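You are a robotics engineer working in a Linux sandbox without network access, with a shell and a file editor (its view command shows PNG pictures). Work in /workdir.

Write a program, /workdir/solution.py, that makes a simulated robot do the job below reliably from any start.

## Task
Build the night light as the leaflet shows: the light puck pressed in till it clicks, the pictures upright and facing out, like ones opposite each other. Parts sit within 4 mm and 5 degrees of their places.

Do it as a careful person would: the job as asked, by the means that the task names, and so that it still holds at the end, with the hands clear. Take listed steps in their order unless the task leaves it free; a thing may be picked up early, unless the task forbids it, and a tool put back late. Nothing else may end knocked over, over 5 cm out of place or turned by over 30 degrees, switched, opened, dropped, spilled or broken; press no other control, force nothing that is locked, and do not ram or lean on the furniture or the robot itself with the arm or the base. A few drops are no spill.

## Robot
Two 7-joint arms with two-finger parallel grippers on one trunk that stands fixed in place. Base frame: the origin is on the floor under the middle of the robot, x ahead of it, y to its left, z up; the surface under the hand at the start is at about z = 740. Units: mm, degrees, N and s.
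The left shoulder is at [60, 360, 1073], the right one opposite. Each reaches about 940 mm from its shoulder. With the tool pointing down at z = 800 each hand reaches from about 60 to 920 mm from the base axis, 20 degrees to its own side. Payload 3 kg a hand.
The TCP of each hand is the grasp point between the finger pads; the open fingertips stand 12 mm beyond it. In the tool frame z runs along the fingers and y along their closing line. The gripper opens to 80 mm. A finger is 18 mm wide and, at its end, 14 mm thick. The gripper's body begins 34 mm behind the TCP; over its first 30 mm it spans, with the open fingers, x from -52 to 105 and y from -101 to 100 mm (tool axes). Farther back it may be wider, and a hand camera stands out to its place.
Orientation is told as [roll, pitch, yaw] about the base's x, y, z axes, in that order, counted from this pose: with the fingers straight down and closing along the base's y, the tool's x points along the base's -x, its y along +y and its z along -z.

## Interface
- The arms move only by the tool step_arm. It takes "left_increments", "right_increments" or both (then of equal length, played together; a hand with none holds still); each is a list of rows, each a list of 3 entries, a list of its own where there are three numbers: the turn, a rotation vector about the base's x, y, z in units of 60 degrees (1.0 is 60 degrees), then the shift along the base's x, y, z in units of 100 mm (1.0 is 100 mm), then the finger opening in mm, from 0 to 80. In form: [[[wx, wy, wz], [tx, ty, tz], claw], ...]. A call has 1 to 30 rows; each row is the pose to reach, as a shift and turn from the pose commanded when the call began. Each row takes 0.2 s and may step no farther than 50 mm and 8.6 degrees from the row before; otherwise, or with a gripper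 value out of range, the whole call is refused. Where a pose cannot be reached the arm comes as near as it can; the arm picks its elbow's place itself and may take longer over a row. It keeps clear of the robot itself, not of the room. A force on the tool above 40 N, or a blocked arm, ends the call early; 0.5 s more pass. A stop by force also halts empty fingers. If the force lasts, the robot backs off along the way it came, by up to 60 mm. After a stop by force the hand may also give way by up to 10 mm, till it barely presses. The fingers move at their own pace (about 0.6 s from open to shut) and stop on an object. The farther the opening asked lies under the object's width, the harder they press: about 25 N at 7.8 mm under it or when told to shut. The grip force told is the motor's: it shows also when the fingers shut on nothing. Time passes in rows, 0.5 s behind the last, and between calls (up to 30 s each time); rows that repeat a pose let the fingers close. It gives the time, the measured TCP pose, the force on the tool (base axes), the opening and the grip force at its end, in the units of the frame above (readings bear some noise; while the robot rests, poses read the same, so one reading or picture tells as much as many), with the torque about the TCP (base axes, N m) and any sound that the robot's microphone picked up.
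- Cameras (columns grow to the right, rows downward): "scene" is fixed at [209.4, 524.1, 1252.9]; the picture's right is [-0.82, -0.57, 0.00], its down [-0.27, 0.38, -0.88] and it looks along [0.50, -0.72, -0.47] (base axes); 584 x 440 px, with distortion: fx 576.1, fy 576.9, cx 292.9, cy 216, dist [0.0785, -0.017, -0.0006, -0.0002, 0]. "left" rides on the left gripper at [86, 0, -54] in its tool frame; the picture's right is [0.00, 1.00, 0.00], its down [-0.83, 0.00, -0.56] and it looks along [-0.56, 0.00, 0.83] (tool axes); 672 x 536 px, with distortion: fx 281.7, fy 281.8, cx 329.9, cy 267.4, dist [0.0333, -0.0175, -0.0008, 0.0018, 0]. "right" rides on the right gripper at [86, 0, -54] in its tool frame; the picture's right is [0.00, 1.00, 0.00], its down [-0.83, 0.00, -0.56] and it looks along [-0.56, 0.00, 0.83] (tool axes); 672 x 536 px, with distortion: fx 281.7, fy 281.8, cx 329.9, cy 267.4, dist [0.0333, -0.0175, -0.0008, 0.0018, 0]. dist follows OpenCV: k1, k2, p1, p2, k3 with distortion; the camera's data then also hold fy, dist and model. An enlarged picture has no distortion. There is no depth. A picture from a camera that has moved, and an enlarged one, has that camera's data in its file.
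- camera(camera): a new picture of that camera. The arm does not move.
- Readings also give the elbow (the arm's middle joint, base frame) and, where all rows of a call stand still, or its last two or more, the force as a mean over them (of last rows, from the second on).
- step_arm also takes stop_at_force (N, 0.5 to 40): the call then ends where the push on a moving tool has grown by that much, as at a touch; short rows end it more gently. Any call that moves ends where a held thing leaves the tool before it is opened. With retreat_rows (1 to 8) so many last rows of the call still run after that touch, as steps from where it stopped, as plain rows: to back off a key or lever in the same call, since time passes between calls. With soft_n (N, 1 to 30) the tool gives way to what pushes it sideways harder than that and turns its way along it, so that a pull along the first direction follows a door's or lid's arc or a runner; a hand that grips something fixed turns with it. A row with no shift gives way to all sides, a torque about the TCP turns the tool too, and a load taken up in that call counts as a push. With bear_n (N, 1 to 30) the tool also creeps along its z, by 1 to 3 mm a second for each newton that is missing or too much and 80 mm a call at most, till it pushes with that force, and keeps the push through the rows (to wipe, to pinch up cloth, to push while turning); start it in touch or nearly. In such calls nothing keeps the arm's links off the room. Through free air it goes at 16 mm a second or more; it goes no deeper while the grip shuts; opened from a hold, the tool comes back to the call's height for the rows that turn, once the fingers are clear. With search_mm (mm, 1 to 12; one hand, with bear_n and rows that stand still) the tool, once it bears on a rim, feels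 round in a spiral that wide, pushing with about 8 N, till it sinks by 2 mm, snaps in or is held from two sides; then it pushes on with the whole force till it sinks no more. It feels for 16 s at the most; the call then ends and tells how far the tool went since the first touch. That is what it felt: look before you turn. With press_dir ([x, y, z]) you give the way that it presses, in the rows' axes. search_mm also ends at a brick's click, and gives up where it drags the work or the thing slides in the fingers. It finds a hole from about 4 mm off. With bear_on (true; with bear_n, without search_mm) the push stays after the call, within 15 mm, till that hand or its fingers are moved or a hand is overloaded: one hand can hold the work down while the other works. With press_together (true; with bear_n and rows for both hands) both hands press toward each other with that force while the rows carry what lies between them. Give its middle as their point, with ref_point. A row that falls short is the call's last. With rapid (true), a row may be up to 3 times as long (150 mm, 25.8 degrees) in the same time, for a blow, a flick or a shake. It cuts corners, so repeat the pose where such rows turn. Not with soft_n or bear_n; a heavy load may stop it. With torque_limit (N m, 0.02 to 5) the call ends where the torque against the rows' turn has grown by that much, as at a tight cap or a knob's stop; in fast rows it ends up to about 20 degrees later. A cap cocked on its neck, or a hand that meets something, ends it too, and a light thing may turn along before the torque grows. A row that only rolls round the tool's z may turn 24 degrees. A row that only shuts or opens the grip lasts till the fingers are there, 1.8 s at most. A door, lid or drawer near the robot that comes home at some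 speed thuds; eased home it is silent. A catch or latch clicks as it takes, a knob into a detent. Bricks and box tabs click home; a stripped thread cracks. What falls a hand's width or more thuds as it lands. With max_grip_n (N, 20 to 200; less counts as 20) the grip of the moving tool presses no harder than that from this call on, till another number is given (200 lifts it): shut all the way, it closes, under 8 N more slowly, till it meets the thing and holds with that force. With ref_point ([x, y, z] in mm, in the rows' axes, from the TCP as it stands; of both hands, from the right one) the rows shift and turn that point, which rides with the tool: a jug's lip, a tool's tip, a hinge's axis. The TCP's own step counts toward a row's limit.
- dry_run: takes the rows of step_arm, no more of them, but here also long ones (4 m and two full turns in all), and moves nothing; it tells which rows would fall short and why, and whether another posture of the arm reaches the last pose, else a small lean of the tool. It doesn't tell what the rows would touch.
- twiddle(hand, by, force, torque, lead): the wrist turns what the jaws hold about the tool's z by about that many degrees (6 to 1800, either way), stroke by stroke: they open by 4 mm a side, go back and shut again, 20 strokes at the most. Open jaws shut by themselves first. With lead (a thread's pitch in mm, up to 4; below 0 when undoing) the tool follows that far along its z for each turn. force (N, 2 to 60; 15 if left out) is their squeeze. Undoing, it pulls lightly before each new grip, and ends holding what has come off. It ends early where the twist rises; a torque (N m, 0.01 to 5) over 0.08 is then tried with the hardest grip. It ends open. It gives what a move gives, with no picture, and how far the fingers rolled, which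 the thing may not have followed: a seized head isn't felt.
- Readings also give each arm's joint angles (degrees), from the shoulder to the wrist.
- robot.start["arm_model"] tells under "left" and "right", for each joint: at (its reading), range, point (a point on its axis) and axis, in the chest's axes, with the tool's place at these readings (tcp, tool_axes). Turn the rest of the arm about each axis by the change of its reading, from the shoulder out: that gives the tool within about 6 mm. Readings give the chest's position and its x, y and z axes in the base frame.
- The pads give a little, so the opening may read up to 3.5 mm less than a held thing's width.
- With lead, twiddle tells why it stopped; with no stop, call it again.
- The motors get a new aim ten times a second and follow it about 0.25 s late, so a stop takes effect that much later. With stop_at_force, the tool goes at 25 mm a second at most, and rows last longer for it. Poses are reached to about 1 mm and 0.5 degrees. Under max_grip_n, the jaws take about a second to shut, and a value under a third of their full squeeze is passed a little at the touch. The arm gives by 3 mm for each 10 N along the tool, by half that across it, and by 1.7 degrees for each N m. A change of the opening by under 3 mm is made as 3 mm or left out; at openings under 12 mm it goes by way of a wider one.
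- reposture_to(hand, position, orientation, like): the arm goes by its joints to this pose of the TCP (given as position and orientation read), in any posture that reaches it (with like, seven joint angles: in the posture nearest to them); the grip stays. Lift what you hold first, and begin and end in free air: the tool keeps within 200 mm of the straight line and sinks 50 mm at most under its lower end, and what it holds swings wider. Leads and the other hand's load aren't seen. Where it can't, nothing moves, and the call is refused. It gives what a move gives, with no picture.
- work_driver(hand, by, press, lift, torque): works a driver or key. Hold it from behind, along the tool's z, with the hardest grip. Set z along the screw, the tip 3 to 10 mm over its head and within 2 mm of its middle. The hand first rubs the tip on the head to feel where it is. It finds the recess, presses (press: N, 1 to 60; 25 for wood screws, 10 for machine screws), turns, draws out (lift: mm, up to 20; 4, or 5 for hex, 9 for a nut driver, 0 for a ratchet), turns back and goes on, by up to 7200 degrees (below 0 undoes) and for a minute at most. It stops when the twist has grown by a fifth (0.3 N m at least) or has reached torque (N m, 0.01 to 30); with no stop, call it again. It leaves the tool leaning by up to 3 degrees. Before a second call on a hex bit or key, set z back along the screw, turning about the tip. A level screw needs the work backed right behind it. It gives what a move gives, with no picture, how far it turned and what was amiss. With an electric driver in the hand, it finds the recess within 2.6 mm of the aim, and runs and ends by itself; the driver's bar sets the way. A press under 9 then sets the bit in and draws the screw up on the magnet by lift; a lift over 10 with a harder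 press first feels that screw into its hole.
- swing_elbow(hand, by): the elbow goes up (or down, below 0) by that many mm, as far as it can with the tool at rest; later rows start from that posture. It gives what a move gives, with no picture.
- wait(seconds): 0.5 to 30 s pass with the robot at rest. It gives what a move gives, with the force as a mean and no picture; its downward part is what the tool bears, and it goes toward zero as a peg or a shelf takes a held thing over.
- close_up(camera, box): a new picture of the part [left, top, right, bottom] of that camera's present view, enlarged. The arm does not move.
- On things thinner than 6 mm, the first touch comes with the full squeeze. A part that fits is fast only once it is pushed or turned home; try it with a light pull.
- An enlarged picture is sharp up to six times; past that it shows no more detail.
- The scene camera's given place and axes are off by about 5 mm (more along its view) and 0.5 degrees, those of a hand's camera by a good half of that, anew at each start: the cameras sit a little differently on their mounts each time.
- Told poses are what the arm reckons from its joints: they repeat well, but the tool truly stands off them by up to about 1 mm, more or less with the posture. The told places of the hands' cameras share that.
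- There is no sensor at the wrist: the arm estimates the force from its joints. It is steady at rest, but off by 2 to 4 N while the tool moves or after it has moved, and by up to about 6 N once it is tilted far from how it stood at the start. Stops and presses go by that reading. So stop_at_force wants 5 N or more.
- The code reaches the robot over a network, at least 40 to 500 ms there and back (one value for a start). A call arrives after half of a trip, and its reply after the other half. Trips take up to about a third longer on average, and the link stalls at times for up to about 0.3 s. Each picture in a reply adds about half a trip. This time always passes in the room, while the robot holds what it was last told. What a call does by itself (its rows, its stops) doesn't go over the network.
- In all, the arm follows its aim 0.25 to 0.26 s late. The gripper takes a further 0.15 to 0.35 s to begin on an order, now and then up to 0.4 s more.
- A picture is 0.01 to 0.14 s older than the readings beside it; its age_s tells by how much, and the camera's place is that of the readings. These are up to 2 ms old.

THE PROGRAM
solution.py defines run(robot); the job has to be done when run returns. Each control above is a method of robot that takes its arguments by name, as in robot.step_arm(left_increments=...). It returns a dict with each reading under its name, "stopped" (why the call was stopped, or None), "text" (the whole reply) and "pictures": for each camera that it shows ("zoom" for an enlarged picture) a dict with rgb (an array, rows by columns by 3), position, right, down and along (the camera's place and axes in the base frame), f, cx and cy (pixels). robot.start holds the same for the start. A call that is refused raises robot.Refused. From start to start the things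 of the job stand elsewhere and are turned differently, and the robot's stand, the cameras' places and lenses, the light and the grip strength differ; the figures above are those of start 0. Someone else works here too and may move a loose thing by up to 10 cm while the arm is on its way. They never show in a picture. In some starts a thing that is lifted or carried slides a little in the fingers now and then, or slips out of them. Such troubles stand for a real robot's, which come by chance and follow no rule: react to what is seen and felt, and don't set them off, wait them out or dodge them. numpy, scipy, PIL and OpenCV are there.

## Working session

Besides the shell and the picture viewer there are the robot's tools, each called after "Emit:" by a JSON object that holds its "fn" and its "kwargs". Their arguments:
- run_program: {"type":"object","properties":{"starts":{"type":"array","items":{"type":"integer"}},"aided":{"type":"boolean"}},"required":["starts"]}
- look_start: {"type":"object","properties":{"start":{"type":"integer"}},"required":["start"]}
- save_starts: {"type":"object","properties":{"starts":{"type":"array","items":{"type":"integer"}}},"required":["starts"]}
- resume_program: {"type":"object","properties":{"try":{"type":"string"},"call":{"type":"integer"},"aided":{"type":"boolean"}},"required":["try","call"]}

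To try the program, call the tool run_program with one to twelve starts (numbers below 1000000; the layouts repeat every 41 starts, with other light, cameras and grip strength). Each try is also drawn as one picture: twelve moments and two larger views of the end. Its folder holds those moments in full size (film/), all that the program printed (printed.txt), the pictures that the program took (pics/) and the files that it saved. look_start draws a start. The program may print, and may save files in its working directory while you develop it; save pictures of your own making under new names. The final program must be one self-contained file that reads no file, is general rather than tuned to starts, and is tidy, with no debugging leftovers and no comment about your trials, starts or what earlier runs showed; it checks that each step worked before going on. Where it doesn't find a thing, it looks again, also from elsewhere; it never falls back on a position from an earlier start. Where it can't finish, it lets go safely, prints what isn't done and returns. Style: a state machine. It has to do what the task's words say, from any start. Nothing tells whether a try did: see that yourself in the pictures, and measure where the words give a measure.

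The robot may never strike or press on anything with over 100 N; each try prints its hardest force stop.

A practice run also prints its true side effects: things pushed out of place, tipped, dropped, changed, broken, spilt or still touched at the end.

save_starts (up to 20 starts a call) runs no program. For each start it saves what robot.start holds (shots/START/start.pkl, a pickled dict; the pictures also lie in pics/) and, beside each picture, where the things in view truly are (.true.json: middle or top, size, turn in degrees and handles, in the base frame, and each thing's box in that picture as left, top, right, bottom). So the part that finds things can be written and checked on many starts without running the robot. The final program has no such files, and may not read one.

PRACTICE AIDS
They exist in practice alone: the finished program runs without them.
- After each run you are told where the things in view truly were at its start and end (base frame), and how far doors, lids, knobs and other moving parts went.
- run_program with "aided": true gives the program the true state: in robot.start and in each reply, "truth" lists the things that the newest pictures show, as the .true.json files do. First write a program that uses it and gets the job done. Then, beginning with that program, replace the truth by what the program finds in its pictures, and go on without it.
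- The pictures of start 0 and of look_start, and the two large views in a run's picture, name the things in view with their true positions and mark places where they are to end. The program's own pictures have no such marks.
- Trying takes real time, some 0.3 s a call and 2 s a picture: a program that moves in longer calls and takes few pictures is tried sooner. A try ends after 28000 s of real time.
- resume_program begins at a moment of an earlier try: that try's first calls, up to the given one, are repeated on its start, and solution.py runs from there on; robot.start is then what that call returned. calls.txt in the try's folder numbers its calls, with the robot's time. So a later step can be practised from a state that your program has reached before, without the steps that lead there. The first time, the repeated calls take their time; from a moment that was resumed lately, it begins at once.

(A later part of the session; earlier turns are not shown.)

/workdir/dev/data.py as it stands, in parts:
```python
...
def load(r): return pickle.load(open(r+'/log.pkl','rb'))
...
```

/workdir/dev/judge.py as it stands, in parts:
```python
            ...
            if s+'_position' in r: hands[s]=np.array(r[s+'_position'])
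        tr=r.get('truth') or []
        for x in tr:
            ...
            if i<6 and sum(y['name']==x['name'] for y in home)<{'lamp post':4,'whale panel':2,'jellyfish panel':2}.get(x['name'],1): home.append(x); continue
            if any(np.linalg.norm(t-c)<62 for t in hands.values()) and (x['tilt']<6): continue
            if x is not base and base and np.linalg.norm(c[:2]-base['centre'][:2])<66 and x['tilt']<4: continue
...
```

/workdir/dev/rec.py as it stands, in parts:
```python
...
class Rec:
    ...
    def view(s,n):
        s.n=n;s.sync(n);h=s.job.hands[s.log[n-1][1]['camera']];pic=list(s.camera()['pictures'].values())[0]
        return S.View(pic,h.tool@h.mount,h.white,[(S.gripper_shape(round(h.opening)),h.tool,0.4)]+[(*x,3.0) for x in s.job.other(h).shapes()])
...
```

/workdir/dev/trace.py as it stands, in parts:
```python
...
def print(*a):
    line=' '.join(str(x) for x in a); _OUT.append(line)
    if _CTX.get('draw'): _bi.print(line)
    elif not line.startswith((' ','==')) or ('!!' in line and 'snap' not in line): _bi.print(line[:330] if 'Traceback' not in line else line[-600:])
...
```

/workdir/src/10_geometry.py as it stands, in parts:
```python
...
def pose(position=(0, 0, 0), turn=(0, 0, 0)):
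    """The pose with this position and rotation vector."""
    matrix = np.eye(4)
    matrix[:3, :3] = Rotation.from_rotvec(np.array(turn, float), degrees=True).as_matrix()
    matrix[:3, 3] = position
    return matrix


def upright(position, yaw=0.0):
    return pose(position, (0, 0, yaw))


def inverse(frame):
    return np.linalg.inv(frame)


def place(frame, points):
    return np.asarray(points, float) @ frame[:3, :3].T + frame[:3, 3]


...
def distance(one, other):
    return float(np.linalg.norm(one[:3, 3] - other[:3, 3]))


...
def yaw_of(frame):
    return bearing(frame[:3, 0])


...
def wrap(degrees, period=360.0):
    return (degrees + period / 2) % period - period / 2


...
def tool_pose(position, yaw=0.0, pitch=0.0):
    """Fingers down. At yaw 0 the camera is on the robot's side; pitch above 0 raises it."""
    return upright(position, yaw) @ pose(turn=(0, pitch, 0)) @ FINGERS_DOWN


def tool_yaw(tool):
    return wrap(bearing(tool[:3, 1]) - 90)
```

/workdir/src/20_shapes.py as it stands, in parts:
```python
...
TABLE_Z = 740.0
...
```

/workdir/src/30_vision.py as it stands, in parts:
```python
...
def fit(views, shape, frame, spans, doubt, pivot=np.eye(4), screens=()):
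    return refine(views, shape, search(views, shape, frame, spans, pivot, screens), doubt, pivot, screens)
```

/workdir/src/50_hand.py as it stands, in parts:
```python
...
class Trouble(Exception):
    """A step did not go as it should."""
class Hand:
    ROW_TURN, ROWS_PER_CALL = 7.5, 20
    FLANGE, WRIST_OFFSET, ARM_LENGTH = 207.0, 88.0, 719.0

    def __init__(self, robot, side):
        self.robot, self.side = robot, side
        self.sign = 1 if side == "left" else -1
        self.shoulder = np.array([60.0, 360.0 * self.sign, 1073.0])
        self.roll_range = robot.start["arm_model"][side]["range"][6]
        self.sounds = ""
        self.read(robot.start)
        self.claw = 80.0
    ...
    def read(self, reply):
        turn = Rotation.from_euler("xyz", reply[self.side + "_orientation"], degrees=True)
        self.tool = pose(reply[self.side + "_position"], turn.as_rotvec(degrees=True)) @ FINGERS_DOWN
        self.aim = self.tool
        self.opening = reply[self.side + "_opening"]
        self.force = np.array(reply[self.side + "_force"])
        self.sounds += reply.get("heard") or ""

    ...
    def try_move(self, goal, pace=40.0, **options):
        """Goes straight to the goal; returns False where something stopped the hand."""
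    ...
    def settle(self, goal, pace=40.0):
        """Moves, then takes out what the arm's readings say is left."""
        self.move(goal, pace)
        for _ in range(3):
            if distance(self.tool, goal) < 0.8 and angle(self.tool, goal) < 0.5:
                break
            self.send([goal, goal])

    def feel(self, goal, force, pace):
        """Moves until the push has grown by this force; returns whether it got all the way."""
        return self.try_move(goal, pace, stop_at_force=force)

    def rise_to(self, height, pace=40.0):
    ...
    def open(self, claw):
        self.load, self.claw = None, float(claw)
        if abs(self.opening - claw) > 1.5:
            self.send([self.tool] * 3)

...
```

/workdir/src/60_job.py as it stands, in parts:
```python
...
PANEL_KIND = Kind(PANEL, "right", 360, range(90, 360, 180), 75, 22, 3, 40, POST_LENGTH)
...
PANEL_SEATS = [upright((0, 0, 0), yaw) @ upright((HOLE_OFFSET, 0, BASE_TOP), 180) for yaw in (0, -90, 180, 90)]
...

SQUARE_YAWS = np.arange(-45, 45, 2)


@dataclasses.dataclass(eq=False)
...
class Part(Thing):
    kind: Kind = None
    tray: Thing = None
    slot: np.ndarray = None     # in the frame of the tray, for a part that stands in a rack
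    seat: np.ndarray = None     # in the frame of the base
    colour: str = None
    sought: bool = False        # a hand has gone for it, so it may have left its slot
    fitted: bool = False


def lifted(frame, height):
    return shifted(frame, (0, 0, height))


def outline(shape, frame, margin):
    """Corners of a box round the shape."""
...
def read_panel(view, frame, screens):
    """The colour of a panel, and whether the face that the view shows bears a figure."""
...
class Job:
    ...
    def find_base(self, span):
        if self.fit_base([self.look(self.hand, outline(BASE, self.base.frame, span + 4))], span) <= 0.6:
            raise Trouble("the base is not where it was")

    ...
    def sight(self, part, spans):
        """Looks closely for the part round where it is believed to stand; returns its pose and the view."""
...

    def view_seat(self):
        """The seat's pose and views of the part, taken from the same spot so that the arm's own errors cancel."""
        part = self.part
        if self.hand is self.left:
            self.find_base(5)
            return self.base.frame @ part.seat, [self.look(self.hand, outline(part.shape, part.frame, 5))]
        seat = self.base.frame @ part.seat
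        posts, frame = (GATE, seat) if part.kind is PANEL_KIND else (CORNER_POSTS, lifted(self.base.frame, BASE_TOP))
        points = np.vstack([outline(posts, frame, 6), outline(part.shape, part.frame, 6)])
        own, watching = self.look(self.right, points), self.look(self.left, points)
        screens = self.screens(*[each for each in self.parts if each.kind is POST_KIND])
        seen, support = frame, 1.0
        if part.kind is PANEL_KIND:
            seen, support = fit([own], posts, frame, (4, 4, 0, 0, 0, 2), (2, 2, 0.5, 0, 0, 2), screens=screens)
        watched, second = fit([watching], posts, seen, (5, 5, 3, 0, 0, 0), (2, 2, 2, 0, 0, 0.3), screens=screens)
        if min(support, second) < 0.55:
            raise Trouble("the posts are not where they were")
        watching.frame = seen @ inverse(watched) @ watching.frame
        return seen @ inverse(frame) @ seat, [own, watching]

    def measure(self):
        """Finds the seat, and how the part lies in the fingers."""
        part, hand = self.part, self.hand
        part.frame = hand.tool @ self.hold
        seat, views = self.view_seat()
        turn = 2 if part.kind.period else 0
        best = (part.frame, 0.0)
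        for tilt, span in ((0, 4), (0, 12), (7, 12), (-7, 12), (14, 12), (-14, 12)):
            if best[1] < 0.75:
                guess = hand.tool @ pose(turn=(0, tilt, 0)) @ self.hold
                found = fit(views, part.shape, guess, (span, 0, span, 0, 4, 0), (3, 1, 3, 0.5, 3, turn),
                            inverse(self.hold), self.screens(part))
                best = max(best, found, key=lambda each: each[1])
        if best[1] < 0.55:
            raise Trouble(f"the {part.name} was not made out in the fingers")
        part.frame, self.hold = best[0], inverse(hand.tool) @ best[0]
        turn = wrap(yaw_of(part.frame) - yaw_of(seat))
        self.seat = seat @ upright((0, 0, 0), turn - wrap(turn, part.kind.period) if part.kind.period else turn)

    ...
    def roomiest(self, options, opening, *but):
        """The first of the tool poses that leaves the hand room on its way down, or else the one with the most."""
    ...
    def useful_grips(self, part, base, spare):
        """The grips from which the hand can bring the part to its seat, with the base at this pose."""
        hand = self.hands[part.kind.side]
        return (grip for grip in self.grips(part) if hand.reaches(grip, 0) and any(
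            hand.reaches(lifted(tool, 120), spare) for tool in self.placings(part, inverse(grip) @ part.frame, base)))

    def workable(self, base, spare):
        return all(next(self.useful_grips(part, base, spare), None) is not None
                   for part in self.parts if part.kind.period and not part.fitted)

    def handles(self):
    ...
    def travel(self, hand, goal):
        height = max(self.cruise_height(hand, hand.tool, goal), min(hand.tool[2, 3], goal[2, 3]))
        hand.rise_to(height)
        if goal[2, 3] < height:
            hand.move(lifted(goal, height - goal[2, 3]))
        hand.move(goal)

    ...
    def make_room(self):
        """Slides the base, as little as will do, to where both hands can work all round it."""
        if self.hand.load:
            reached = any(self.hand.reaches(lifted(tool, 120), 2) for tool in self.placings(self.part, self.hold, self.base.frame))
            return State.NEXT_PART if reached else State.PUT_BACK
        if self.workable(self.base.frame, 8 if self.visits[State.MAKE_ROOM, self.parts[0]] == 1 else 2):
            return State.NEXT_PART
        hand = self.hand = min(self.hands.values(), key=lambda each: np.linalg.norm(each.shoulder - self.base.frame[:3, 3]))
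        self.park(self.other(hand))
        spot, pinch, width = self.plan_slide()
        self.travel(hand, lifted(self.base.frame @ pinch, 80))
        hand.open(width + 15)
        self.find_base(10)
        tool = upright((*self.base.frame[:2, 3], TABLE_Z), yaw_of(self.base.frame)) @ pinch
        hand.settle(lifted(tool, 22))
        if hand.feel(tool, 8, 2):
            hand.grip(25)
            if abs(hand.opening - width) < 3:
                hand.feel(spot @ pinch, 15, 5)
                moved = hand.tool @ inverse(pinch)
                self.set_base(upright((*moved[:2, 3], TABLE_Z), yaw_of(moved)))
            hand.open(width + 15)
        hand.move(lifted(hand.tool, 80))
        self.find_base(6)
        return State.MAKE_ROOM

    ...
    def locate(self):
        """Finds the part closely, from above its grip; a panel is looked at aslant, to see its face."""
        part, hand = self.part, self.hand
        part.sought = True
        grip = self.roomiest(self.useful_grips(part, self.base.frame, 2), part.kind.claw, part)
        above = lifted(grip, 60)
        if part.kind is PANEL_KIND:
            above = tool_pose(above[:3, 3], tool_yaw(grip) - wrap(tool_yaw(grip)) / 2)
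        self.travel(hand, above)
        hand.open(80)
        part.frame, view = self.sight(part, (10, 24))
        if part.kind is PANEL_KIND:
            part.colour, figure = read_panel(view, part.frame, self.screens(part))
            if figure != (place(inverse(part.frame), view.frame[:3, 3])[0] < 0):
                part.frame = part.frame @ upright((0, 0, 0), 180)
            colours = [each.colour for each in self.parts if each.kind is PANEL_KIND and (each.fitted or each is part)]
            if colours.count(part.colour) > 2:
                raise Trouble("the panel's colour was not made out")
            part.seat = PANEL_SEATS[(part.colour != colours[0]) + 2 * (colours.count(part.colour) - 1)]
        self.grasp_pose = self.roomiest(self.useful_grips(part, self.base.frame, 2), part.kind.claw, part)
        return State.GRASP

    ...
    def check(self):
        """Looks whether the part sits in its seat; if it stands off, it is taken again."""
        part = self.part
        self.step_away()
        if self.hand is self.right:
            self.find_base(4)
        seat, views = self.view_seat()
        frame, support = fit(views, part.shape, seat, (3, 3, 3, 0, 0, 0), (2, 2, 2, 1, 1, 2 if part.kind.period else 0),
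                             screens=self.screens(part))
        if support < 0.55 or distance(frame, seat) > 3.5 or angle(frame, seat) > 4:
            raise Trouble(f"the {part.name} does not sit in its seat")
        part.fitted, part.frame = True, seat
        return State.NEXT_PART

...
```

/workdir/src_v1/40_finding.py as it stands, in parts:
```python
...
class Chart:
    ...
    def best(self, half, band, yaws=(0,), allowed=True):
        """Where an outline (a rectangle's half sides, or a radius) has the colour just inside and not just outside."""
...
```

```bash
cd /workdir; sed -i "s/x\['tilt'\]/x.get('tilt',0)/g" dev/judge.py; sed -i "s/        tr=r.get('truth') or \[\]/        tr=[x for x in r.get('truth') or [] if 'tilt' in x]/" dev/judge.py; python3 dev/judge.py runs/013_start4[5-7] | cut -c1-260 | head -30; sed -n '1,60p' runs/013_start45/trace.txt | cut -c1-250
```

```text
## 013_start45 OK (12 seen) ['74:snap'] calls 404 t 526.3 {'make_room': 3, 'survey': 2, 'withdraw': 1}
      [12] empty spool half [869, 80, 453] yaw 90 tilt 0
      [13] lamp base [664, -5, 750] yaw -26 tilt 0
      [42] teal refill coil [869, 240, 433] yaw 90 tilt 0
      [46] orange hub [844, 480, 442] yaw 90 tilt 0
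## 013_start46 OK (13 seen) ['38:snap'] calls 399 t 590.3 {'locate': 13, 'make_room': 4, 'next_part': 14, 'survey': 3, 'withdraw': 1}
## 013_start47 OK (13 seen) ['52:snap'] calls 377 t 454.3 {'withdraw': 1}
      [18] lamp base [659, 76, 750] yaw -73 tilt 0
== survey puck [0] cpu 0
    [1] l [ 659.8  129.5 1069.9] [ 0.  14.8 -0.1] F [ 0.7  0.6 -1.3] o 80.0 0.0    q [-5 30 33 80 -9 88 27]
    fit[2] pads at [ 1.01 -3.07  1.75] yaw 0.1 lean [-0.07 -0.  ] moved [ 1.01 -3.07  1.75] [-0.07 -0.    0.11] support 0.78
    [3] r [ 660.  -230.6 1069.8] [ 0.  15.   0.1] F [-1.2 -0.5  0.5] o 80.0 0.1    q [-10  23  26  88  -6  86  16]
    fit[4] pads at [0.42 2.19 5.79] yaw -0.1 lean [0.04 0.  ] moved [0.42 2.19 5.79] [ 0.04  0.   -0.05] support 0.76
    fit[6] PUCK at [689.22 274.97 744.02] yaw -0.0 lean [ 0. -0.] moved [-0.78 -0.03  0.02] [ 0. -0. -0.] support 0.94
    fit[6] DIFFUSER at [668.71 170.13 743.92] yaw 0.0 lean [0. 0.] moved [ 3.71  0.13 -0.08] [0. 0. 0.] support 0.82
    fit[6] ROOF at [ 698.   -298.33  743.98] yaw -18.4 lean [ 0. -0.] moved [ 0.5  -3.33 -0.02] [ 0.   -0.   -1.35] support 0.79
== make_room puck [6] cpu 9
    [7] l [ 419.6  400.6 1059.6] [-0.2  0.2  0.1] F [-0.1  1.3  0.5] o 80.0 0.1    q [-24 -34  16 152  10  62 -15]
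    [8] r [719.2   0.6 874.6] [ 0.   0.2 65. ] F [-0.4 -0.2  1.7] o 80.0 0.0    q [  8  54  30  71 -28  62 -24]
    [9] r [718.9   1.2 849.2] [-0.1 -0.3 64.9] F [-0.9 -0.4  1.6] o 80.0 0.1    q [  9  56  30  72 -28  59 -23]
    [10] r [719.1   0.7 848.6] [-0.1 -0.3 64.9] F [-0.8 -0.5  0.9] o 50.0 0.2    q [  9  56  30  72 -28  59 -23]
    fit[11] BASE at [755.21 -12.77 739.72] yaw -25.4 lean [ 0. -0.] moved [ 2.71  2.23 -0.28] [ 0.   -0.   -0.41] support 0.94
    [12] r [721.1   3.2 790.1] [ 0.   0.2 64.9] F [-0.7 -0.5  1.1] o 50.0 0.1    q [ 10  63  29  68 -31  56 -22]
    [13] r [722.7   3.5 791.3] [ 0.   0.1 64.4] F [-1.8 -0.7  1.1] o 50.0 0.1    q [ 10  63  29  67 -31  57 -22]
    [14] r [721.4   3.2 790.3] [ 0.   0.1 64.4] F [-1.6 -0.8  0.8] o 50.0 0.0    q [ 10  63  29  68 -31  56 -22]
    [15] r [722.   3. 772.] [ 0.1 -0.3 64.9] F [-3.1 -1.2  7.2] o 50.2 0.9 {'stop_at_force': 8}   q [ 10  65  28  67 -31  55 -23]
  !![16] r [721.7   3.3 772. ] [ 0.5 -0.2 65. ] F [-1.4 -0.1  0.9] o 47.2 0.0 {'max_grip_n': 25} stopped in row 2 (right hand): the force on the tool passed its limit at 40 N (the readings are from after the stop); the commanded pose is now the me  q
    [17] r [721.7   3.4 772. ] [ 0.5 -0.2 65. ] F [-1.6 -0.1  1. ] o 50.2 0.0    q [ 10  65  28  67 -31  55 -23]
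    [18] r [721.6   3.1 851.9] [ 0.5 -0.2 65. ] F [-1.1 -0.6  0.2] o 50.2 0.1    q [  9  57  30  70 -29  60 -24]
    fit[19] BASE at [747.61 -13.93 739.78] yaw -24.6 lean [ 0. -0.] moved [-7.59 -1.16  0.07] [-0.   -0.    0.81] support 0.10
MAKE_ROOM: the base is not where it was
== survey puck [19] cpu 11
    [20] r [721.6   3.5 852.1] [ 0.5 -0.2 65. ] F [-0.9 -0.1  1.1] o 58.2 0.1    q [  9  57  30  70 -29  61 -24]
    [21] r [721.9   3.4 940.1] [ 0.5 -0.2 65. ] F [-1.5  0.   1.5] o 58.2 0.1    q [  8  50  32  68 -26  68 -25]
    [22] r [721.9   3.5 940.1] [ 0.5 -0.2 65. ] F [-1.6  0.1  1.6] o 80.0 0.0    q [  8  50  32  68 -26  68 -25]
    [23] r [ 700.5 -130.3 1070.1] [-0.4 -0.2 -0.3] F [-0.2 -0.8  1.9] o 80.0 0.1    q [ -1  26  26  86 -12  71  27]
    [24] l [ 700.2  199.8 1070.2] [0.1 0.2 0.1] F [0.2 0.8 0.9] o 80.0 0.1    q [-11  23  30  91 -12  70  21]
    fit[26] PUCK at [688.47 275.64 744.04] yaw 0.0 lean [-0.  0.] moved [0.97 0.64 0.04] [-0.  0.  0.] support 0.84
    fit[26] DIFFUSER at [669.47 171.96 743.96] yaw 0.0 lean [0. 0.] moved [ 4.47 -0.54 -0.04] [0. 0. 0.] support 0.75
    fit[26] ROOF at [ 700.7  -297.52  743.76] yaw -18.5 lean [0. 0.] moved [ 3.2  -2.52 -0.24] [ 0.    0.   -1.55] support 0.83
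== make_room puck [26] cpu 18
    [27] l [ 419.7  400.  1059.9] [ 0.  -0.2  0.2] F [ 2.6  1.2 -0.7] o 80.0 0.0    q [-24 -34  16 152  10  61 -15]
    [28] r [677.7  25.8 873.6] [  0.1   0.2 -24.7] F [-1.3 -0.6  0.6] o 80.0 0.1    q [ 17  47  20  81 -18  56  66]
    [29] r [677.8  27.3 849. ] [  0.1  -0.4 -25.3] F [-1.7 -0.4  0.7] o 80.0 0.1    q [ 18  49  19  81 -18  53  67]
    [30] r [678.4  26.6 848.2] [  0.1   0.1 -25.3] F [-0.6 -0.4  1. ] o 50.0 0.0    q [ 17  49  19  80 -18  53  66]
    fit[31] BASE at [664.67  -4.88 739.48] yaw -25.8 lean [-0. -0.] moved [ 2.17  2.62 -0.52] [-0.  -0.  -0.8] support 0.98
    [32] r [680.7  28.2 790.3] [  0.   -0.3 -25.8] F [-1.4 -0.1  1.4] o 50.0 0.0    q [ 19  55  17  78 -19  49  68]
    [33] r [680.5  28.5 769.2] [  0.1   0.2 -25.8] F [-0.9  0.3  2.4] o 50.0 0.1 {'stop_at_force': 8}   q [ 20  58  17  77 -19  48  67]
    [34] r [680.6  28.5 768.2] [  0.1   0.1 -25.7] F [-1.9 -1.6  1.9] o 35.1 25.6 {'max_grip_n': 25}   q [ 20  58  17  77 -19  48  67]
    [35] r [688.3  29.2 768.5] [  0.1  -0.2 -42.8] F [-0.4 -0.8  1.1] o 35.1 25.5 {'stop_at_force': 15}   q [ 22  59  13  74 -15  49  82]
    [36] r [688.2  29.2 768.6] [  0.1  -0.2 -42.8] F [-0.7 -0.5  0.8] o 50.2 0.0    q [ 22  59  13  74 -15  49  82]
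    [37] r [687.8  28.6 848.1] [  0.   -0.2 -42.8] F [-1.7 -1.4  0.4] o 50.2 0.0    q [ 20  50  16  77 -16  54  82]
    fit[38] BASE at [662.4    1.1  739.57] yaw -42.8 lean [-0. -0.] moved [-0.87 -0.92 -0.43] [-0.   -0.    0.02] support 0.97
== make_room puck [38] cpu 19
== next_part puck [38] cpu 19
    [39] r [687.4  29.5 873.2] [  0.   -0.2 -42.8] F [-1.3 -1.4  1.2] o 50.2 0.1    q [ 20  48  16  77 -15  56  82]
    [40] r [ 419.7 -399.8 1060.9] [-0.2  0.1  0. ] F [-0.9 -0.3  0.9] o 50.2 0.2    q [-10 -33   4 152   2  61  -8]
== locate puck [40] cpu 19
    [41] l [688.4 275.1 873.1] [  0.    0.2 -15.3] F [ 0.9 -0.1  0.1] o 80.0 0.0    q [-14  32  24 108 -18  44   4]
    [42] l [689.9 275.2 836.2] [  0.    0.  -15.3] F [1.6 2.4 0.4] o 80.0 0.1    q [-13  36  22 107 -20  41   5]
    fit[43] PUCK at [690.65 275.99 743.99] yaw 0.0 lean [-0. -0.] moved [ 2.18  0.35 -0.04] [-0. -0.  0.] support 0.89
== grasp puck [43] cpu 19
    [44] l [689.1 275.7 835.2] [  0.    0.1 -14.9] F [ 1.7  0.4 -0.9] o 31.5 0.1    q [-13  36  22 107 -19  40   5]
    [45] l [690.9 276.6 820.8] [ -0.1   0.1 -14.8] F [0.7 0.5 0.3] o 31.5 0.1    q [-12  38  21 107 -20  39   5]
    [46] l [690.6 275.5 796.9] [  0.   -0.4 -15.3] F [1.4 0.2 0.6] o 31.5 0.0    q [-11  40  20 106 -21  37   6]
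    [47] l [691.2 275.9 795.5] [  0.1  -0.2 -14.8] F [1.4 1.2 1. ] o 31.5 0.1    q [-11  40  20 106 -21  37   6]
    fit[48] PUCK at [690.97 276.04 743.98] yaw 0.0 lean [-0. -0.] moved [ 0.32  0.05 -0.02] [-0. -0.  0.] support 0.94
    [49] l [690.2 276.  774.8] [ -0.1   0.4 -14.9] F [ 1.6  1.  -1.4] o 31.5 0.0 {'stop_at_force': 8}   q [-11  43  19 105 -22  36   6]
```

```bash
cd /workdir; grep -n -B3 -A22 'no way' runs/013_start46/trace.txt | cut -c1-200 | head -90
```

```text
256-== locate panel [203] cpu 15
257-    [204] r [ 628.9 -181.3  879.4] [ -0.2   0.1 -46. ] F [-0.2  0.1  0.2] o 80.0 0.0    q [ 11  24   6 117  -4  40  66]
258-    fit[205] PANEL at [ 632.12 -178.86  744.56] yaw -3.6 lean [-0.  0.] moved [3.77 2.77 0.56] [-0.    0.   -1.57] support 0.96
259:LOCATE: the right hand has no way to get at its work
260-== survey panel [205] cpu 15
261-    [206] r [ 629.4 -181.   940. ] [  0.    0.  -45.9] F [-0.6 -1.8  1. ] o 80.0 0.1    q [ 11  17   7 116  -3  47  65]
262-    [207] r [ 659.3 -230.6 1070.2] [-0.1 15.4  0. ] F [-1.2  0.7  0.3] o 80.0 0.0    q [ 2 22 11 87 -1 86 13]
263-    [208] l [ 659.9  129.9 1070. ] [ 0.4 15.3  0.4] F [-1.7 -1.8 -0.3] o 80.0 0.1    q [-2 30 29 79 -8 89 27]
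264-    fit[210] BASE at [688.14   0.28 737.19] yaw -5.4 lean [-0. -0.] moved [-2.44 -0.36 -2.5 ] [ 0.   -0.   -0.25] support 0.87
265-    fit[210] BASE at [688.1    0.27 737.16] yaw -5.4 lean [ 0. -0.] moved [ 0.6  -2.23 -2.84] [ 0.  -0.  -0.4] support 0.87
266-    fit[210] PANEL at [730.93   4.4  759.69] yaw 173.6 lean [-0. -0.] moved [-3.48  7.71  0.  ] [ 0.   -0.   -1.28] support 0.47
267-    fit[210] PANEL at [ 631.38 -179.32  743.97] yaw -2.9 lean [ 0. -0.] moved [ 0.61  0.02 -0.03] [ 0.   -0.    1.05] support 0.67
268-    fit[210] ROOF at [ 693.46 -301.38  744.1 ] yaw -2.8 lean [-0.  0.] moved [ 0.96 -3.88  0.1 ] [-0.    0.    0.15] support 0.82
269-== make_room panel [210] cpu 22
270-== next_part panel [210] cpu 22
271-    [211] l [556.7 162.5 983.8] [  0.2 -33.2 -50.7] F [-2.1  0.1  0.2] o 80.0 0.1    q [-10  -2  34 142  59  18 -80]
272-== locate panel [211] cpu 22
273-    [212] r [ 631.2 -178.9  878.9] [ -0.2  -0.1 -46.8] F [0.  0.2 0.6] o 80.0 0.1    q [ 14  24   4 116  -3  40  66]
274-    fit[213] PANEL at [ 632.12 -178.67  744.55] yaw -3.7 lean [-0.  0.] moved [0.74 0.66 0.58] [-0.   0.  -0.8] support 0.99
275:LOCATE: the right hand has no way to get at its work
276-== survey panel [213] cpu 22
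277-    [214] r [ 631.8 -178.8  940.1] [ -0.1  -0.1 -46.5] F [-0.2  1.2  0.7] o 80.0 0.0    q [ 13  18   5 115  -2  47  66]
278-    [215] r [ 700.4 -130.3 1070.2] [0.1 0.  0. ] F [-0.7  0.1  1. ] o 80.0 0.0    q [11 24 11 86 -5 70 22]
279-    [216] l [ 701.1  200.9 1070.2] [-0.1 -0.2  0.4] F [-1.2 -1.4  0.3] o 80.0 0.1    q [-10  22  29  92 -11  69  21]
280-    fit[218] BASE at [688.58  -0.41 736.19] yaw -5.3 lean [-0. -0.] moved [-2.   -1.04 -3.49] [ 0.   -0.   -0.13] support 0.91
281-    fit[218] BASE at [688.59  -0.34 736.32] yaw -5.3 lean [ 0. -0.] moved [ 1.09  2.16 -3.68] [ 0.   -0.   -0.27] support 0.89
282-    fit[218] PANEL at [728.41  -0.96 756.18] yaw 173.3 lean [-0. -0.] moved [-3.99  3.49 -0.02] [ 0.   -0.   -1.41] support 0.44
283-    fit[218] PANEL at [ 633.37 -180.29  744.  ] yaw -5.7 lean [-0.  0.] moved [ 2.6  -0.94 -0.  ] [-0.    0.   -1.71] support 0.59
284-    fit[218] ROOF at [ 694.38 -301.89  743.82] yaw -3.2 lean [ 0. -0.] moved [ 1.88 -1.89 -0.18] [ 0.   -0.   -0.16] support 0.96
285-== make_room panel [218] cpu 29
286-    [219] l [ 419.1  399.8 1060.2] [0.  0.2 0.1] F [-2.4  1.  -0.3] o 80.0 0.0    q [-22 -34  14 152   9  62 -14]
287-    [220] r [648.4  47.1 912.6] [ 0.1 -0.3 -5.5] F [ 0.1  0.3 -0.2] o 80.0 0.0    q [26 40 12 85 -9 56 45]
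288-    [221] r [647.9  47.  912.4] [-0.1 -0.3 -5.4] F [ 0.6  0.1 -0.3] o 31.3 0.0    q [26 40 12 85 -9 56 45]
289-    fit[222] BASE at [688.89  -0.82 739.87] yaw -5.5 lean [-0. -0.] moved [ 0.31 -0.42  3.68] [-0.  -0.  -0.2] support 0.96
290-    [223] r [649.7  47.4 859.7] [ 0.   0.1 -5.4] F [-0.7  1.3  0.7] o 31.3 0.1    q [ 26  44  11  85 -10  52  45]
291-    [224] r [649.6  47.6 858.1] [ 0.   0.1 -5.4] F [-1.   1.2  0.2] o 31.3 0.1    q [ 26  45  11  85 -10  52  45]
292-    [225] r [648.7  47.4 859.7] [ 0.   0.1 -5.4] F [-1.1  0.1  0.2] o 31.3 0.1    q [ 26  44  11  85 -10  52  45]
293-    [226] r [649.7  46.4 858.4] [ 0.   0.1 -5.4] F [-0.1 -0.1  0.6] o 31.3 0.0    q [ 26  44  11  85 -10  52  45]
294-    [227] r [649.1  47.4 837.3] [ 0.  -0.2 -5.7] F [-0.4  0.3 -0.3] o 31.3 0.2 {'stop_at_force': 8}   q [ 26  46  10  85 -10  49  46]
295-    [228] r [649.1  47.4 837.4] [ 0.  -0.2 -5.8] F [-0.3  0.4 -0.3] o 16.1 26.9 {'max_grip_n': 25}   q [ 26  46  10  85 -10  49  46]
296-    [229] r [636.5  34.1 837.5] [ 0.2 -0.3 12.5] F [0.5 2.  7.4] o 16.1 27.0 {'stop_at_force': 15}   q [ 23  44  14  91 -13  47  29]
297-    [230] r [636.9  34.8 837.3] [ 0.3 -0.1 12.8] F [-0.4  0.3 -0.1] o 31.0 0.2    q [ 23  44  14  91 -13  47  29]
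```

```bash
cd /workdir; sed -n '/== grasp roof/,$p' runs/013_start43/trace.txt | cut -c1-170 | head -50; python3 - <<'E'
import pickle
st,log=pickle.load(open('runs/013_start43/log.pkl','rb'))
for n in range(352,385):
    tr=log[n-1][2].get('truth') or []
    for x in tr:
        if 'roof' in x['name']: print(n,log[n-1][0],x['centre'],x.get('yaw'),x.get('tilt'),x.get('foot_top_z'),log[n-1][2].get('right_position'))
E
```

```text
== grasp roof [351] cpu 24
    [352] r [ 631.6 -268.9  848.8] [ 0.   0.1 89.5] F [-0.3  0.   0. ] o 40.0 0.1    q [ -7  26  16 121 -12  35 -72]
    [353] r [ 629.7 -266.5  833.4] [ 0.   0.1 88.4] F [-0.4 -0.3  0.8] o 40.0 0.1    q [ -6  27  15 121 -13  33 -70]
    [354] r [ 629.9 -266.2  810.9] [ 0.   0.1 88.5] F [0.6 0.3 1.1] o 40.0 0.1    q [ -6  30  14 120 -14  31 -70]
    fit[355] ROOF at [ 629.33 -266.82  743.27] yaw -1.7 lean [0. 0.] moved [-0.28 -0.6  -0.13] [ 0.    0.   -0.03] support 0.95
    [356] r [ 629.5 -266.7  788.3] [-0.1  0.1 88.5] F [ 0.6  0.6 -0.8] o 40.0 0.1 {'stop_at_force': 8}   q [ -5  33  13 120 -15  29 -69]
    [357] r [ 629.5 -266.4  788.3] [-0.1 -0.3 88.5] F [ 0.5 -0.1 -0.8] o 40.0 0.2    q [ -5  33  14 120 -15  28 -69]
    [358] r [ 629.5 -265.9  788.3] [-0.1 -0.4 88. ] F [ 0.6  0.7 -0.6] o 20.5 44.1 {'max_grip_n': 60}   q [ -5  33  14 120 -15  28 -69]
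    [359] r [ 629.3 -266.7  812.4] [ 0.   0.1 88.5] F [ 0.1  1.7 -0.5] o 20.5 44.2    q [ -6  30  14 121 -14  31 -70]
== carry roof [359] cpu 25
    [360] r [ 629.3 -266.6  906.9] [ 0.   0.1 88.5] F [ 0.5  1.  -1.8] o 20.5 44.0    q [ -8  18  18 121  -9  42 -73]
    [361] r [627.6  23.3 911.1] [ 0.1  0.1 17.2] F [0.6 0.4 0.4] o 20.2 43.8    q [25 34 11 94 -8 52 21]
== align roof [361] cpu 25
    fit[363] CORNER_POSTS at [628.06  21.44 761.83] yaw 17.0 lean [ 0. -0.] moved [ 0.87 -1.31  2.73] [ 0.   -0.    0.14] support 0.93
    fit[363] ROOF at [623.85  23.17 861.66] yaw -68.6 lean [-0.33  1.32] moved [-3.65 -0.19 -4.44] [-0.34  1.2   4.18] support 0.56
    fit[363] ROOF at [624.11  23.53 861.71] yaw -69.6 lean [-0.42  1.85] moved [-3.39  0.18 -4.39] [-0.43  1.74  3.25] support 0.50
    fit[363] ROOF at [625.07  23.12 861.41] yaw -68.9 lean [-0.45  1.44] moved [ 2.8   1.39 -5.03] [ 1.83 -5.28  3.89] support 0.55
    fit[363] ROOF at [624.48  23.19 856.59] yaw -72.3 lean [ 1.31 -3.98] moved [-8.26 -1.78 -9.83] [-0.87  2.57  0.47] support 0.41
    fit[363] ROOF at [619.44  20.46 862.24] yaw -73.4 lean [-3.02  9.45] moved [ 2.34  0.33 -5.21] [ 0.94 -4.09 -0.56] support 0.26
    fit[363] ROOF at [625.69  22.4  861.81] yaw -72.8 lean [  3.42 -12.  ] moved [-12.21  -4.16  -5.61] [-0.79  1.25 -0.  ] support 0.35
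    [364] r [629.8  21.9 898.6] [ 0.1 -1.4 12.7] F [ 0.3  1.4 -0.7] o 20.2 43.7    q [26 35 10 96 -8 49 26]
    fit[366] CORNER_POSTS at [628.05  21.97 762.1 ] yaw 17.1 lean [ 0. -0.] moved [ 0.85 -0.79  3.  ] [ 0.   -0.    0.18] support 0.99
    fit[366] ROOF at [629.66  22.21 849.13] yaw -70.9 lean [ 0.2  -1.43] moved [ 2.34 -0.14  0.05] [ 0.07 -1.31  2.24] support 0.84
    [367] r [628.6  23.6 898.7] [ 0.   0.  10.5] F [ 0.3  1.1 -1. ] o 20.2 43.9    q [26 35 10 94 -7 51 28]
    [368] r [628.7  22.3 898.2] [ 0.5  0.3 10.2] F [-0.5  0.7 -1. ] o 20.2 44.6    q [26 35 10 94 -6 51 27]
    fit[370] CORNER_POSTS at [628.09  22.03 762.05] yaw 17.1 lean [ 0. -0.] moved [ 0.89 -0.73  2.96] [ 0.   -0.    0.18] support 0.99
    fit[370] ROOF at [627.36  22.32 848.16] yaw -73.3 lean [0.28 0.15] moved [ 0.3  -0.37 -0.6 ] [ 0.05 -0.15  0.07] support 0.94
    [371] r [628.9  22.2 899. ] [ 0.5  0.3 10.2] F [-0.7  0.9 -1. ] o 20.2 43.6    q [26 35 10 94 -6 51 27]
    [372] r [627.6  23.4 899.6] [-0.2 -0.1 10.7] F [-0.6  1.3 -0.6] o 20.2 44.3    q [26 35 10 95 -7 51 28]
    [373] r [628.9  23.2 899.4] [ 0.   0.4 10.2] F [-0.9  0.8 -1. ] o 20.2 43.9    q [26 35 10 94 -7 52 28]
== insert roof [373] cpu 27
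    [374] r [628.1  22.7 888.5] [ 0.5  0.3 10.7] F [-0.4  1.  -0.5] o 20.2 44.5 {'stop_at_force': 8}   q [26 36 10 95 -7 50 27]
    [375] r [628.4  23.5 887.2] [ 0.  -0.2 10.4] F [-1.   1.   0.6] o 20.2 44.2 {'stop_at_force': 8} stopped in row 6 (right hand): the force on the tool changed by as mu
    [376] r [627.7  22.4 887.1] [ 0.  -0.2 10.4] F [-0.3  0.8  0. ] o 28.4 0.1    q [26 36  9 95 -7 49 28]
   short -0.0
== check roof [376] cpu 27
    [377] r [627.4  22.6 911.5] [ 0.  -0.2 10.3] F [ 0.1  0.8 -0.4] o 28.4 0.0    q [26 34 10 95 -7 52 28]
    [378] r [627.9  22.6 911.6] [ 0.1  0.2 10.3] F [ 0.   1.1 -0.4] o 79.6 0.0    q [26 34 10 94 -7 52 27]
    [379] r [628.   22.4 946.4] [ 0.1  0.2 10.3] F [-0.3  0.7 -0.8] o 79.6 0.0    q [26 31 10 93 -6 56 27]
    fit[380] BASE at [627.89  22.63 738.95] yaw 16.8 lean [ 0. -0.] moved [ 0.69 -0.12 -0.14] [ 0.   -0.   -0.05] support 0.95
    fit[382] CORNER_POSTS at [628.29  22.04 762.01] yaw 17.1 lean [ 0. -0.] moved [ 0.4  -0.59  3.06] [ 0.   -0.    0.22] support 0.99
    fit[382] ROOF at [627.41  22.14 836.64] yaw 16.7 lean [-0.28 -0.32] moved [-0.48 -0.49 -0.31] [-0.28 -0.32 -0.16] support 0.92
== next_part roof [382] cpu 28
== withdraw roof [382] cpu 28
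    [383] r [ 421.1 -398.6 1060.5] [ 0.  -0.2  0. ] F [-0.7  1.  -0.4] o 79.6 0.1    q [  2 -33  -8 152  -5  61  -2]
    [384] l [ 419.3  399.8 1060.4] [-0.3  0.   0.1] F [-1.  -0.8  0.7] o 79.9 0.0    q [ 16 -35 -21 152 -13  62   5]
The night light is built.
352 step_arm [630.0, -267.0, 768.0] -91.0 0 [744.0, 793.0] [631.6, -268.9, 848.8]
353 step_arm [630.0, -267.0, 768.0] -91.0 0 [744.0, 793.0] [629.7, -266.5, 833.4]
354 step_arm [630.0, -267.0, 768.0] -91.0 0 [744.0, 793.0] [629.9, -266.2, 810.9]
355 close_up [630.0, -267.0, 768.0] -91.0 0 [744.0, 793.0] None
356 step_arm [630.0, -267.0, 768.0] -91.0 0 [744.0, 793.0] [629.5, -266.7, 788.3]
357 step_arm [630.0, -267.0, 768.0] -91.0 0 [744.0, 793.0] [629.5, -266.4, 788.3]
358 step_arm [630.0, -267.0, 769.0] -91.0 0 [744.0, 793.0] [629.5, -265.9, 788.3]
359 step_arm [630.0, -268.0, 793.0] -91.0 0 [768.0, 818.0] [629.3, -266.7, 812.4]
360 step_arm [630.0, -268.0, 887.0] -91.0 1 [862.0, 912.0] [629.3, -266.6, 906.9]
361 step_arm [626.0, 23.0, 887.0] -156.0 0 [862.0, 912.0] [627.6, 23.3, 911.1]
362 close_up [627.0, 24.0, 887.0] -156.0 0 [861.0, 912.0] None
363 close_up [626.0, 24.0, 887.0] -156.0 0 [861.0, 912.0] None
364 step_arm [629.0, 22.0, 874.0] -160.0 1 [849.0, 900.0] [629.8, 21.9, 898.6]
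365 close_up [630.0, 22.0, 874.0] -160.0 1 [849.0, 900.0] None
366 close_up [629.0, 23.0, 874.0] -160.0 1 [849.0, 900.0] None
367 step_arm [627.0, 24.0, 874.0] -163.0 0 [849.0, 899.0] [628.6, 23.6, 898.7]
368 step_arm [628.0, 23.0, 873.0] -163.0 1 [848.0, 899.0] [628.7, 22.3, 898.2]
369 close_up [627.0, 22.0, 873.0] -163.0 1 [848.0, 899.0] None
370 close_up [627.0, 23.0, 874.0] -163.0 1 [848.0, 899.0] None
371 step_arm [628.0, 22.0, 875.0] -163.0 1 [849.0, 900.0] [628.9, 22.2, 899.0]
372 step_arm [627.0, 24.0, 875.0] -162.0 0 [850.0, 900.0] [627.6, 23.4, 899.6]
373 step_arm [627.0, 24.0, 875.0] -163.0 1 [850.0, 900.0] [628.9, 23.2, 899.4]
374 step_arm [627.0, 23.0, 864.0] -162.0 1 [838.0, 890.0] [628.1, 22.7, 888.5]
375 step_arm [628.0, 24.0, 863.0] -163.0 0 [838.0, 887.0] [628.4, 23.5, 887.2]
376 step_arm [626.0, 23.0, 862.0] -163.0 0 [838.0, 887.0] [627.7, 22.4, 887.1]
377 step_arm [626.0, 23.0, 862.0] -163.0 0 [838.0, 887.0] [627.4, 22.6, 911.5]
378 step_arm [626.0, 23.0, 862.0] -163.0 0 [838.0, 887.0] [627.9, 22.6, 911.6]
379 step_arm [626.0, 23.0, 862.0] -163.0 0 [838.0, 887.0] [628.0, 22.4, 946.4]
380 close_up [626.0, 23.0, 862.0] -163.0 0 [838.0, 887.0] None
381 close_up [626.0, 23.0, 862.0] -163.0 0 [838.0, 887.0] None
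382 close_up [626.0, 23.0, 862.0] -163.0 0 [838.0, 887.0] None
383 step_arm [626.0, 23.0, 862.0] -163.0 0 [838.0, 887.0] [421.1, -398.6, 1060.5]
384 step_arm [626.0, 23.0, 862.0] -163.0 0 [838.0, 887.0] [421.1, -399.5, 1060.1]
```

```bash
cd /workdir; python3 - <<'E'
import re
p='src/60_job.py'; s=open(p).read()
def rep(a,b,cnt=1):
    global s
    assert s.count(a)==cnt,(a,s.count(a))
    s=s.replace(a,b)
# check: a panel's ends are hidden in the grooves
rep("""        frame, support = fit(views, part.shape, seat, (3, 3, 3, 0, 0, 0), (2, 2, 2, 1, 1, 2 if part.kind.period else 0),
                             screens=self.screens(part))
""","""        sideways, turn = (0 if part.kind is PANEL_KIND else 1), (2 if part.kind.period else 0)
        frame, support = fit(views, part.shape, seat, (3, 3 * sideways, 3, 0, 0, 0), (2, 2 * sideways, 2, 1, 1, turn),
                             screens=self.screens(part))
""")
rep('''        """Finds the part closely, from above its grip; a panel is looked at aslant, to see its face."""
        part, hand = self.part, self.hand
        part.sought = True
        grip = self.roomiest(self.useful_grips(part, self.base.frame, 2), part.kind.claw, part)
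        above = lifted(grip, 60)
        if part.kind is PANEL_KIND:
            above = tool_pose(above[:3, 3], tool_yaw(grip) - wrap(tool_yaw(grip)) / 2)
        self.travel(hand, above)
        hand.open(80)
        part.frame, view = self.sight(part, (10, 24))
        if part.kind is PANEL_KIND:
            part.colour, figure = read_panel(view, part.frame, self.screens(part))
            if figure != (place(inverse(part.frame), view.frame[:3, 3])[0] < 0):
                part.frame = part.frame @ upright((0, 0, 0), 180)
            colours = [each.colour for each in self.parts if each.kind is PANEL_KIND and (each.fitted or each is part)]
            if colours.count(part.colour) > 2:
                raise Trouble("the panel's colour was not made out")
            part.seat = PANEL_SEATS[(part.colour != colours[0]) + 2 * (colours.count(part.colour) - 1)]
        self.grasp_pose''','''        """Finds the part closely, from above its grip; a new panel is looked at aslant, to see its face."""
        part, hand = self.part, self.hand
        part.sought = True
        grip = self.roomiest(self.useful_grips(part, self.base.frame, 2), part.kind.claw, part)
        above = lifted(grip, 60)
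        if part.unread:
            above = tool_pose(above[:3, 3], tool_yaw(grip) - wrap(tool_yaw(grip)) / 2)
        self.travel(hand, above)
        hand.open(80)
        part.frame, view = self.sight(part, (10, 24))
        if part.unread:
            self.sort_panel(part, view)
        self.grasp_pose''')
rep('''    def view_seat(self):''','''    def sort_panel(self, panel, view):
        """Reads which way the panel faces, and gives it the seat opposite its like or beside the first panel."""
        colour, figure = read_panel(view, panel.frame, self.screens(panel))
        colours = [each.colour for each in self.parts if each.colour] + [colour]
        if colours.count(colour) > 2:
            raise Trouble("the panel's colour was not made out")
        if figure != (place(inverse(panel.frame), view.frame[:3, 3])[0] < 0):
            panel.frame, panel.slot = panel.frame @ HALF_TURN, panel.slot @ HALF_TURN
        panel.colour, panel.seat = colour, PANEL_SEATS[(colour != colours[0]) + 2 * (colours.count(colour) - 1)]

    def view_seat(self):''')
rep('''    fitted: bool = False

''','''    fitted: bool = False

    @property
    def unread(self):
        """Whether it is a panel whose picture has not been looked at yet."""
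        return self.kind is PANEL_KIND and self.colour is None

''')
rep("SQUARE_YAWS = np.arange(-45, 45, 2)\n","SQUARE_YAWS = np.arange(-45, 45, 2)\nHALF_TURN = upright((0, 0, 0), 180)\n")
rep('''        return all(next(self.useful_grips(part, base, spare), None) is not None
                   for part in self.parts if part.kind.period and not part.fitted)
''','''        """Whether every part to come can be fitted; a panel not yet read may face either way and need any seat."""
        cases = [part for part in self.parts if part.kind.period and not part.fitted]
        free = [seat for seat in PANEL_SEATS if not any(part.seat is seat and part.colour for part in self.parts)]
        cases += [dataclasses.replace(part, frame=part.frame @ HALF_TURN, seat=seat) for part in cases if part.unread for seat in free]
        return all(next(self.useful_grips(part, base, spare), None) is not None for part in cases)
''')
rep('''        tool = upright((*self.base.frame[:2, 3], TABLE_Z), yaw_of(self.base.frame)) @ pinch
        hand.settle(lifted(tool, 22))
''','''        tool = upright((*self.base.frame[:2, 3], TABLE_Z), yaw_of(self.base.frame)) @ pinch
        hand.settle(lifted(tool, 22))
        self.find_base(2)
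''')
rep('''        for tilt, span in ((0, 4), (0, 12), (7, 12), (-7, 12), (14, 12), (-14, 12)):
            if best[1] < 0.75:
                guess = hand.tool @ pose(turn=(0, tilt, 0)) @ self.hold
''','''        for span, tilt, spin in [(4, 0, 0), (12, 0, 0)] + [(12, *slip) for by in (7, -7, 14, -14) for slip in ((by, 0), (0, by))]:
            if best[1] < 0.75:
                guess = hand.tool @ pose(turn=(0, tilt, spin)) @ self.hold
''')
open(p,'w').write(s)
p='src/50_hand.py'; s=open(p).read()
rep("        return self.try_move(goal, pace, stop_at_force=force)\n","        return self.try_move(goal, pace, stop_at_force=force) and distance(self.tool, goal) < self.GIVE * force\n")
rep("    ROW_TURN, ROWS_PER_CALL = 7.5, 20\n","    ROW_TURN, ROWS_PER_CALL = 7.5, 20\n    GIVE = 0.35     # how far the arm yields to a newton\n")
open(p,'w').write(s)
E
python3 - <<'E'
import pickle
st,log=pickle.load(open('/workdir/runs/013_start46/log.pkl','rb'))
for s in ('left','right'): print(s,st['arm_model'][s]['range'])
E
cat dev/slides.py | head -30
```

```text
left [[-164.0, 164.0], [-99.0, 99.0], [-164.0, 164.0], [6.0, 174.0], [-164.0, 164.0], [-33.0, 179.0], [-209.0, 119.0]]
right [[-164.0, 164.0], [-99.0, 99.0], [-164.0, 164.0], [6.0, 174.0], [-164.0, 164.0], [-33.0, 179.0], [-209.0, 119.0]]
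"""slides.py RUN...: how far held things moved in the fingers (from the truth)."""
import sys,pickle,numpy as np
from scipy.spatial.transform import Rotation as R
for d in sys.argv[1:]:
    st,log=pickle.load(open(d+'/log.pkl','rb')); out=[]
    for s in('left','right'):
        ref=None
        for i,(n,k,r) in enumerate(log):
            if s+'_position' not in r: continue
            if r[s+'_grasp_force']<5: ref=None; continue
            if n!='step_arm' or not r.get('truth') or 'stop_at_force' in k: continue
            p=np.array(r[s+'_position']);rot=R.from_euler('xyz',r[s+'_orientation'],degrees=True)
            c=[x for x in r['truth'] if 'tray' not in x['name'] and (ref is None or x['name']==ref[0])]
            if not c: continue
            x=min(c,key=lambda x:np.linalg.norm(x['centre']-p-(rot.apply(ref[1]) if ref else np.array([0,0,-20]))))
            o=rot.inv().apply(x['centre']-p)
            if ref and np.linalg.norm(o-ref[1])>2.6: out.append(f"[{i+1}]{x['name'][:9]} {(o-ref[1]).round().astype(int).tolist()} t{x['tilt']}"); ref=None
            if ref is None: ref=(x['name'],o)
    print(d[5:],out[:6])
```

```bash
cd /workdir; python3 - <<'E'
p='src/60_job.py'; s=open(p).read()
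a=s.index('        cases = [part for part in self.parts if part.kind.period and not part.fitted]\n'); b=s.index('        return all(next(self.useful_grips(part, base, spare), None)')
s=s[:a]+'''        cases = [part for part in self.parts if part.kind.period and not part.fitted and not part.unread]
        cases += [dataclasses.replace(part, frame=part.frame @ upright((0, 0, 0), turn), seat=seat)
                  for part in self.parts if part.unread for turn in (0, 180) for seat in PANEL_SEATS]
'''+s[b:]
open(p,'w').write(s)
E
ls shots dev; cat shots/0/pics/000_scene.true.json 2>/dev/null | head -c 1200; head -c 600 truth.txt
```

```text
dev:
c1.py
c2.py
c3.py
cal.pkl
data.py
e1.py
e2.py
e3.py
e4.py
e5.py
explib.py
f1.py
f2.py
fits.py
judge.py
lib.py
m1.py
m2.py
m3.py
m4.py
m5.py
m6.py
m7.py
mounts.pkl
moves.py
rec.py
replay.py
show.py
slides.py
t_face.py
trace.py

shots:
0
1
10
11
12
13
14
15
16
17
18
19
2
3
4
5
6
7
8
9
{"time_s": 0.0, "things": [{"name": "lamp base", "centre": [661.0, -70.0, 750.0], "size": [112.0, 112.0, 20.0], "yaw": -162.0, "tilt": 0, "foot_top_z": [740.0, 760.0], "box": [223, 246, 315, 307]}, {"name": "yellow diffuser", "centre": [629.0, 130.0, 772.0], "size": [30.0, 30.0, 56.0], "yaw": -28.0, "tilt": 0, "foot_top_z": [744.0, 800.0], "box": [183, 325, 209, 367]}, {"name": "lamp post", "centre": [695.0, 247.0, 794.0], "size": [16.0, 16.0, 98.0], "yaw": -99.0, "tilt": 0, "foot_top_z": [745.0, 843.0], "box": [59, 323, 94, 395]}, {"name": "lamp post", "centre": [688.0, 204.0, 794.0], "size": [16.0, 16.0, 98.0], "yaw": -99.0, "tilt": 0, "foot_top_z": [745.0, 843.0], "box": [96, 304, 128, 374]}, {"name": "lamp post", "centre": [681.0, 160.0, 794.0], "size": [16.0, 16.0, 98.0], "yaw": -99.0, "tilt": 0, "foot_top_z": [745.0, 843.0], "box": [131, 289, 158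, 355]}, {"name": "lamp post", "centre": [674.0, 117.0, 794.0], "size": [16.0, 16.0, 98.0], "yaw": -99.0, "tilt": 0, "foot_top_z": [745.0, 843.0], "box": [162, 273, 187, 338]}, {"name": "whale panel", "centre": [725.0, -257.0, 785.0], "size": [78.0, 3.0, 83.0], "yaw": -106.0, "tilt": 0, "foot_top_z": [744.0, 827.0], "box": [286, 172, 0 [590.9, 145.4, 1056.2] [499.9, -226.4, 1045.9] [0.0, 0.0, 0.0] [0.0, 0.0, 0.1] {'scene': ((440, 584, 3), 576.1), 'right': ((536, 672, 3), 281.7), 'left': ((536, 672, 3), 281.7)}
     beige lamp tray [630.0, 190.0, 749.0] [190.0, 200.0, 18.0] -99.0 0
     green lamp tray [640.0, -301.0, 751.0] [240.0, 200.0, 22.0] -106.0 0
     jellyfish panel [592.0, -219.0, 785.0] [78.0, 3.0, 83.0] -106.0 0
     jellyfish panel [680.0, -244.0, 785.0] [78.0, 3.0, 83.0] -106.0 0
     lamp base [661.0, -70.0, 750.0] [112.0, 112.0, 20.0] -162.0 0
     lamp post [674.0, 117.0, 794.0] [16.0, 16.0, 98.0] -99.0 0
 
```

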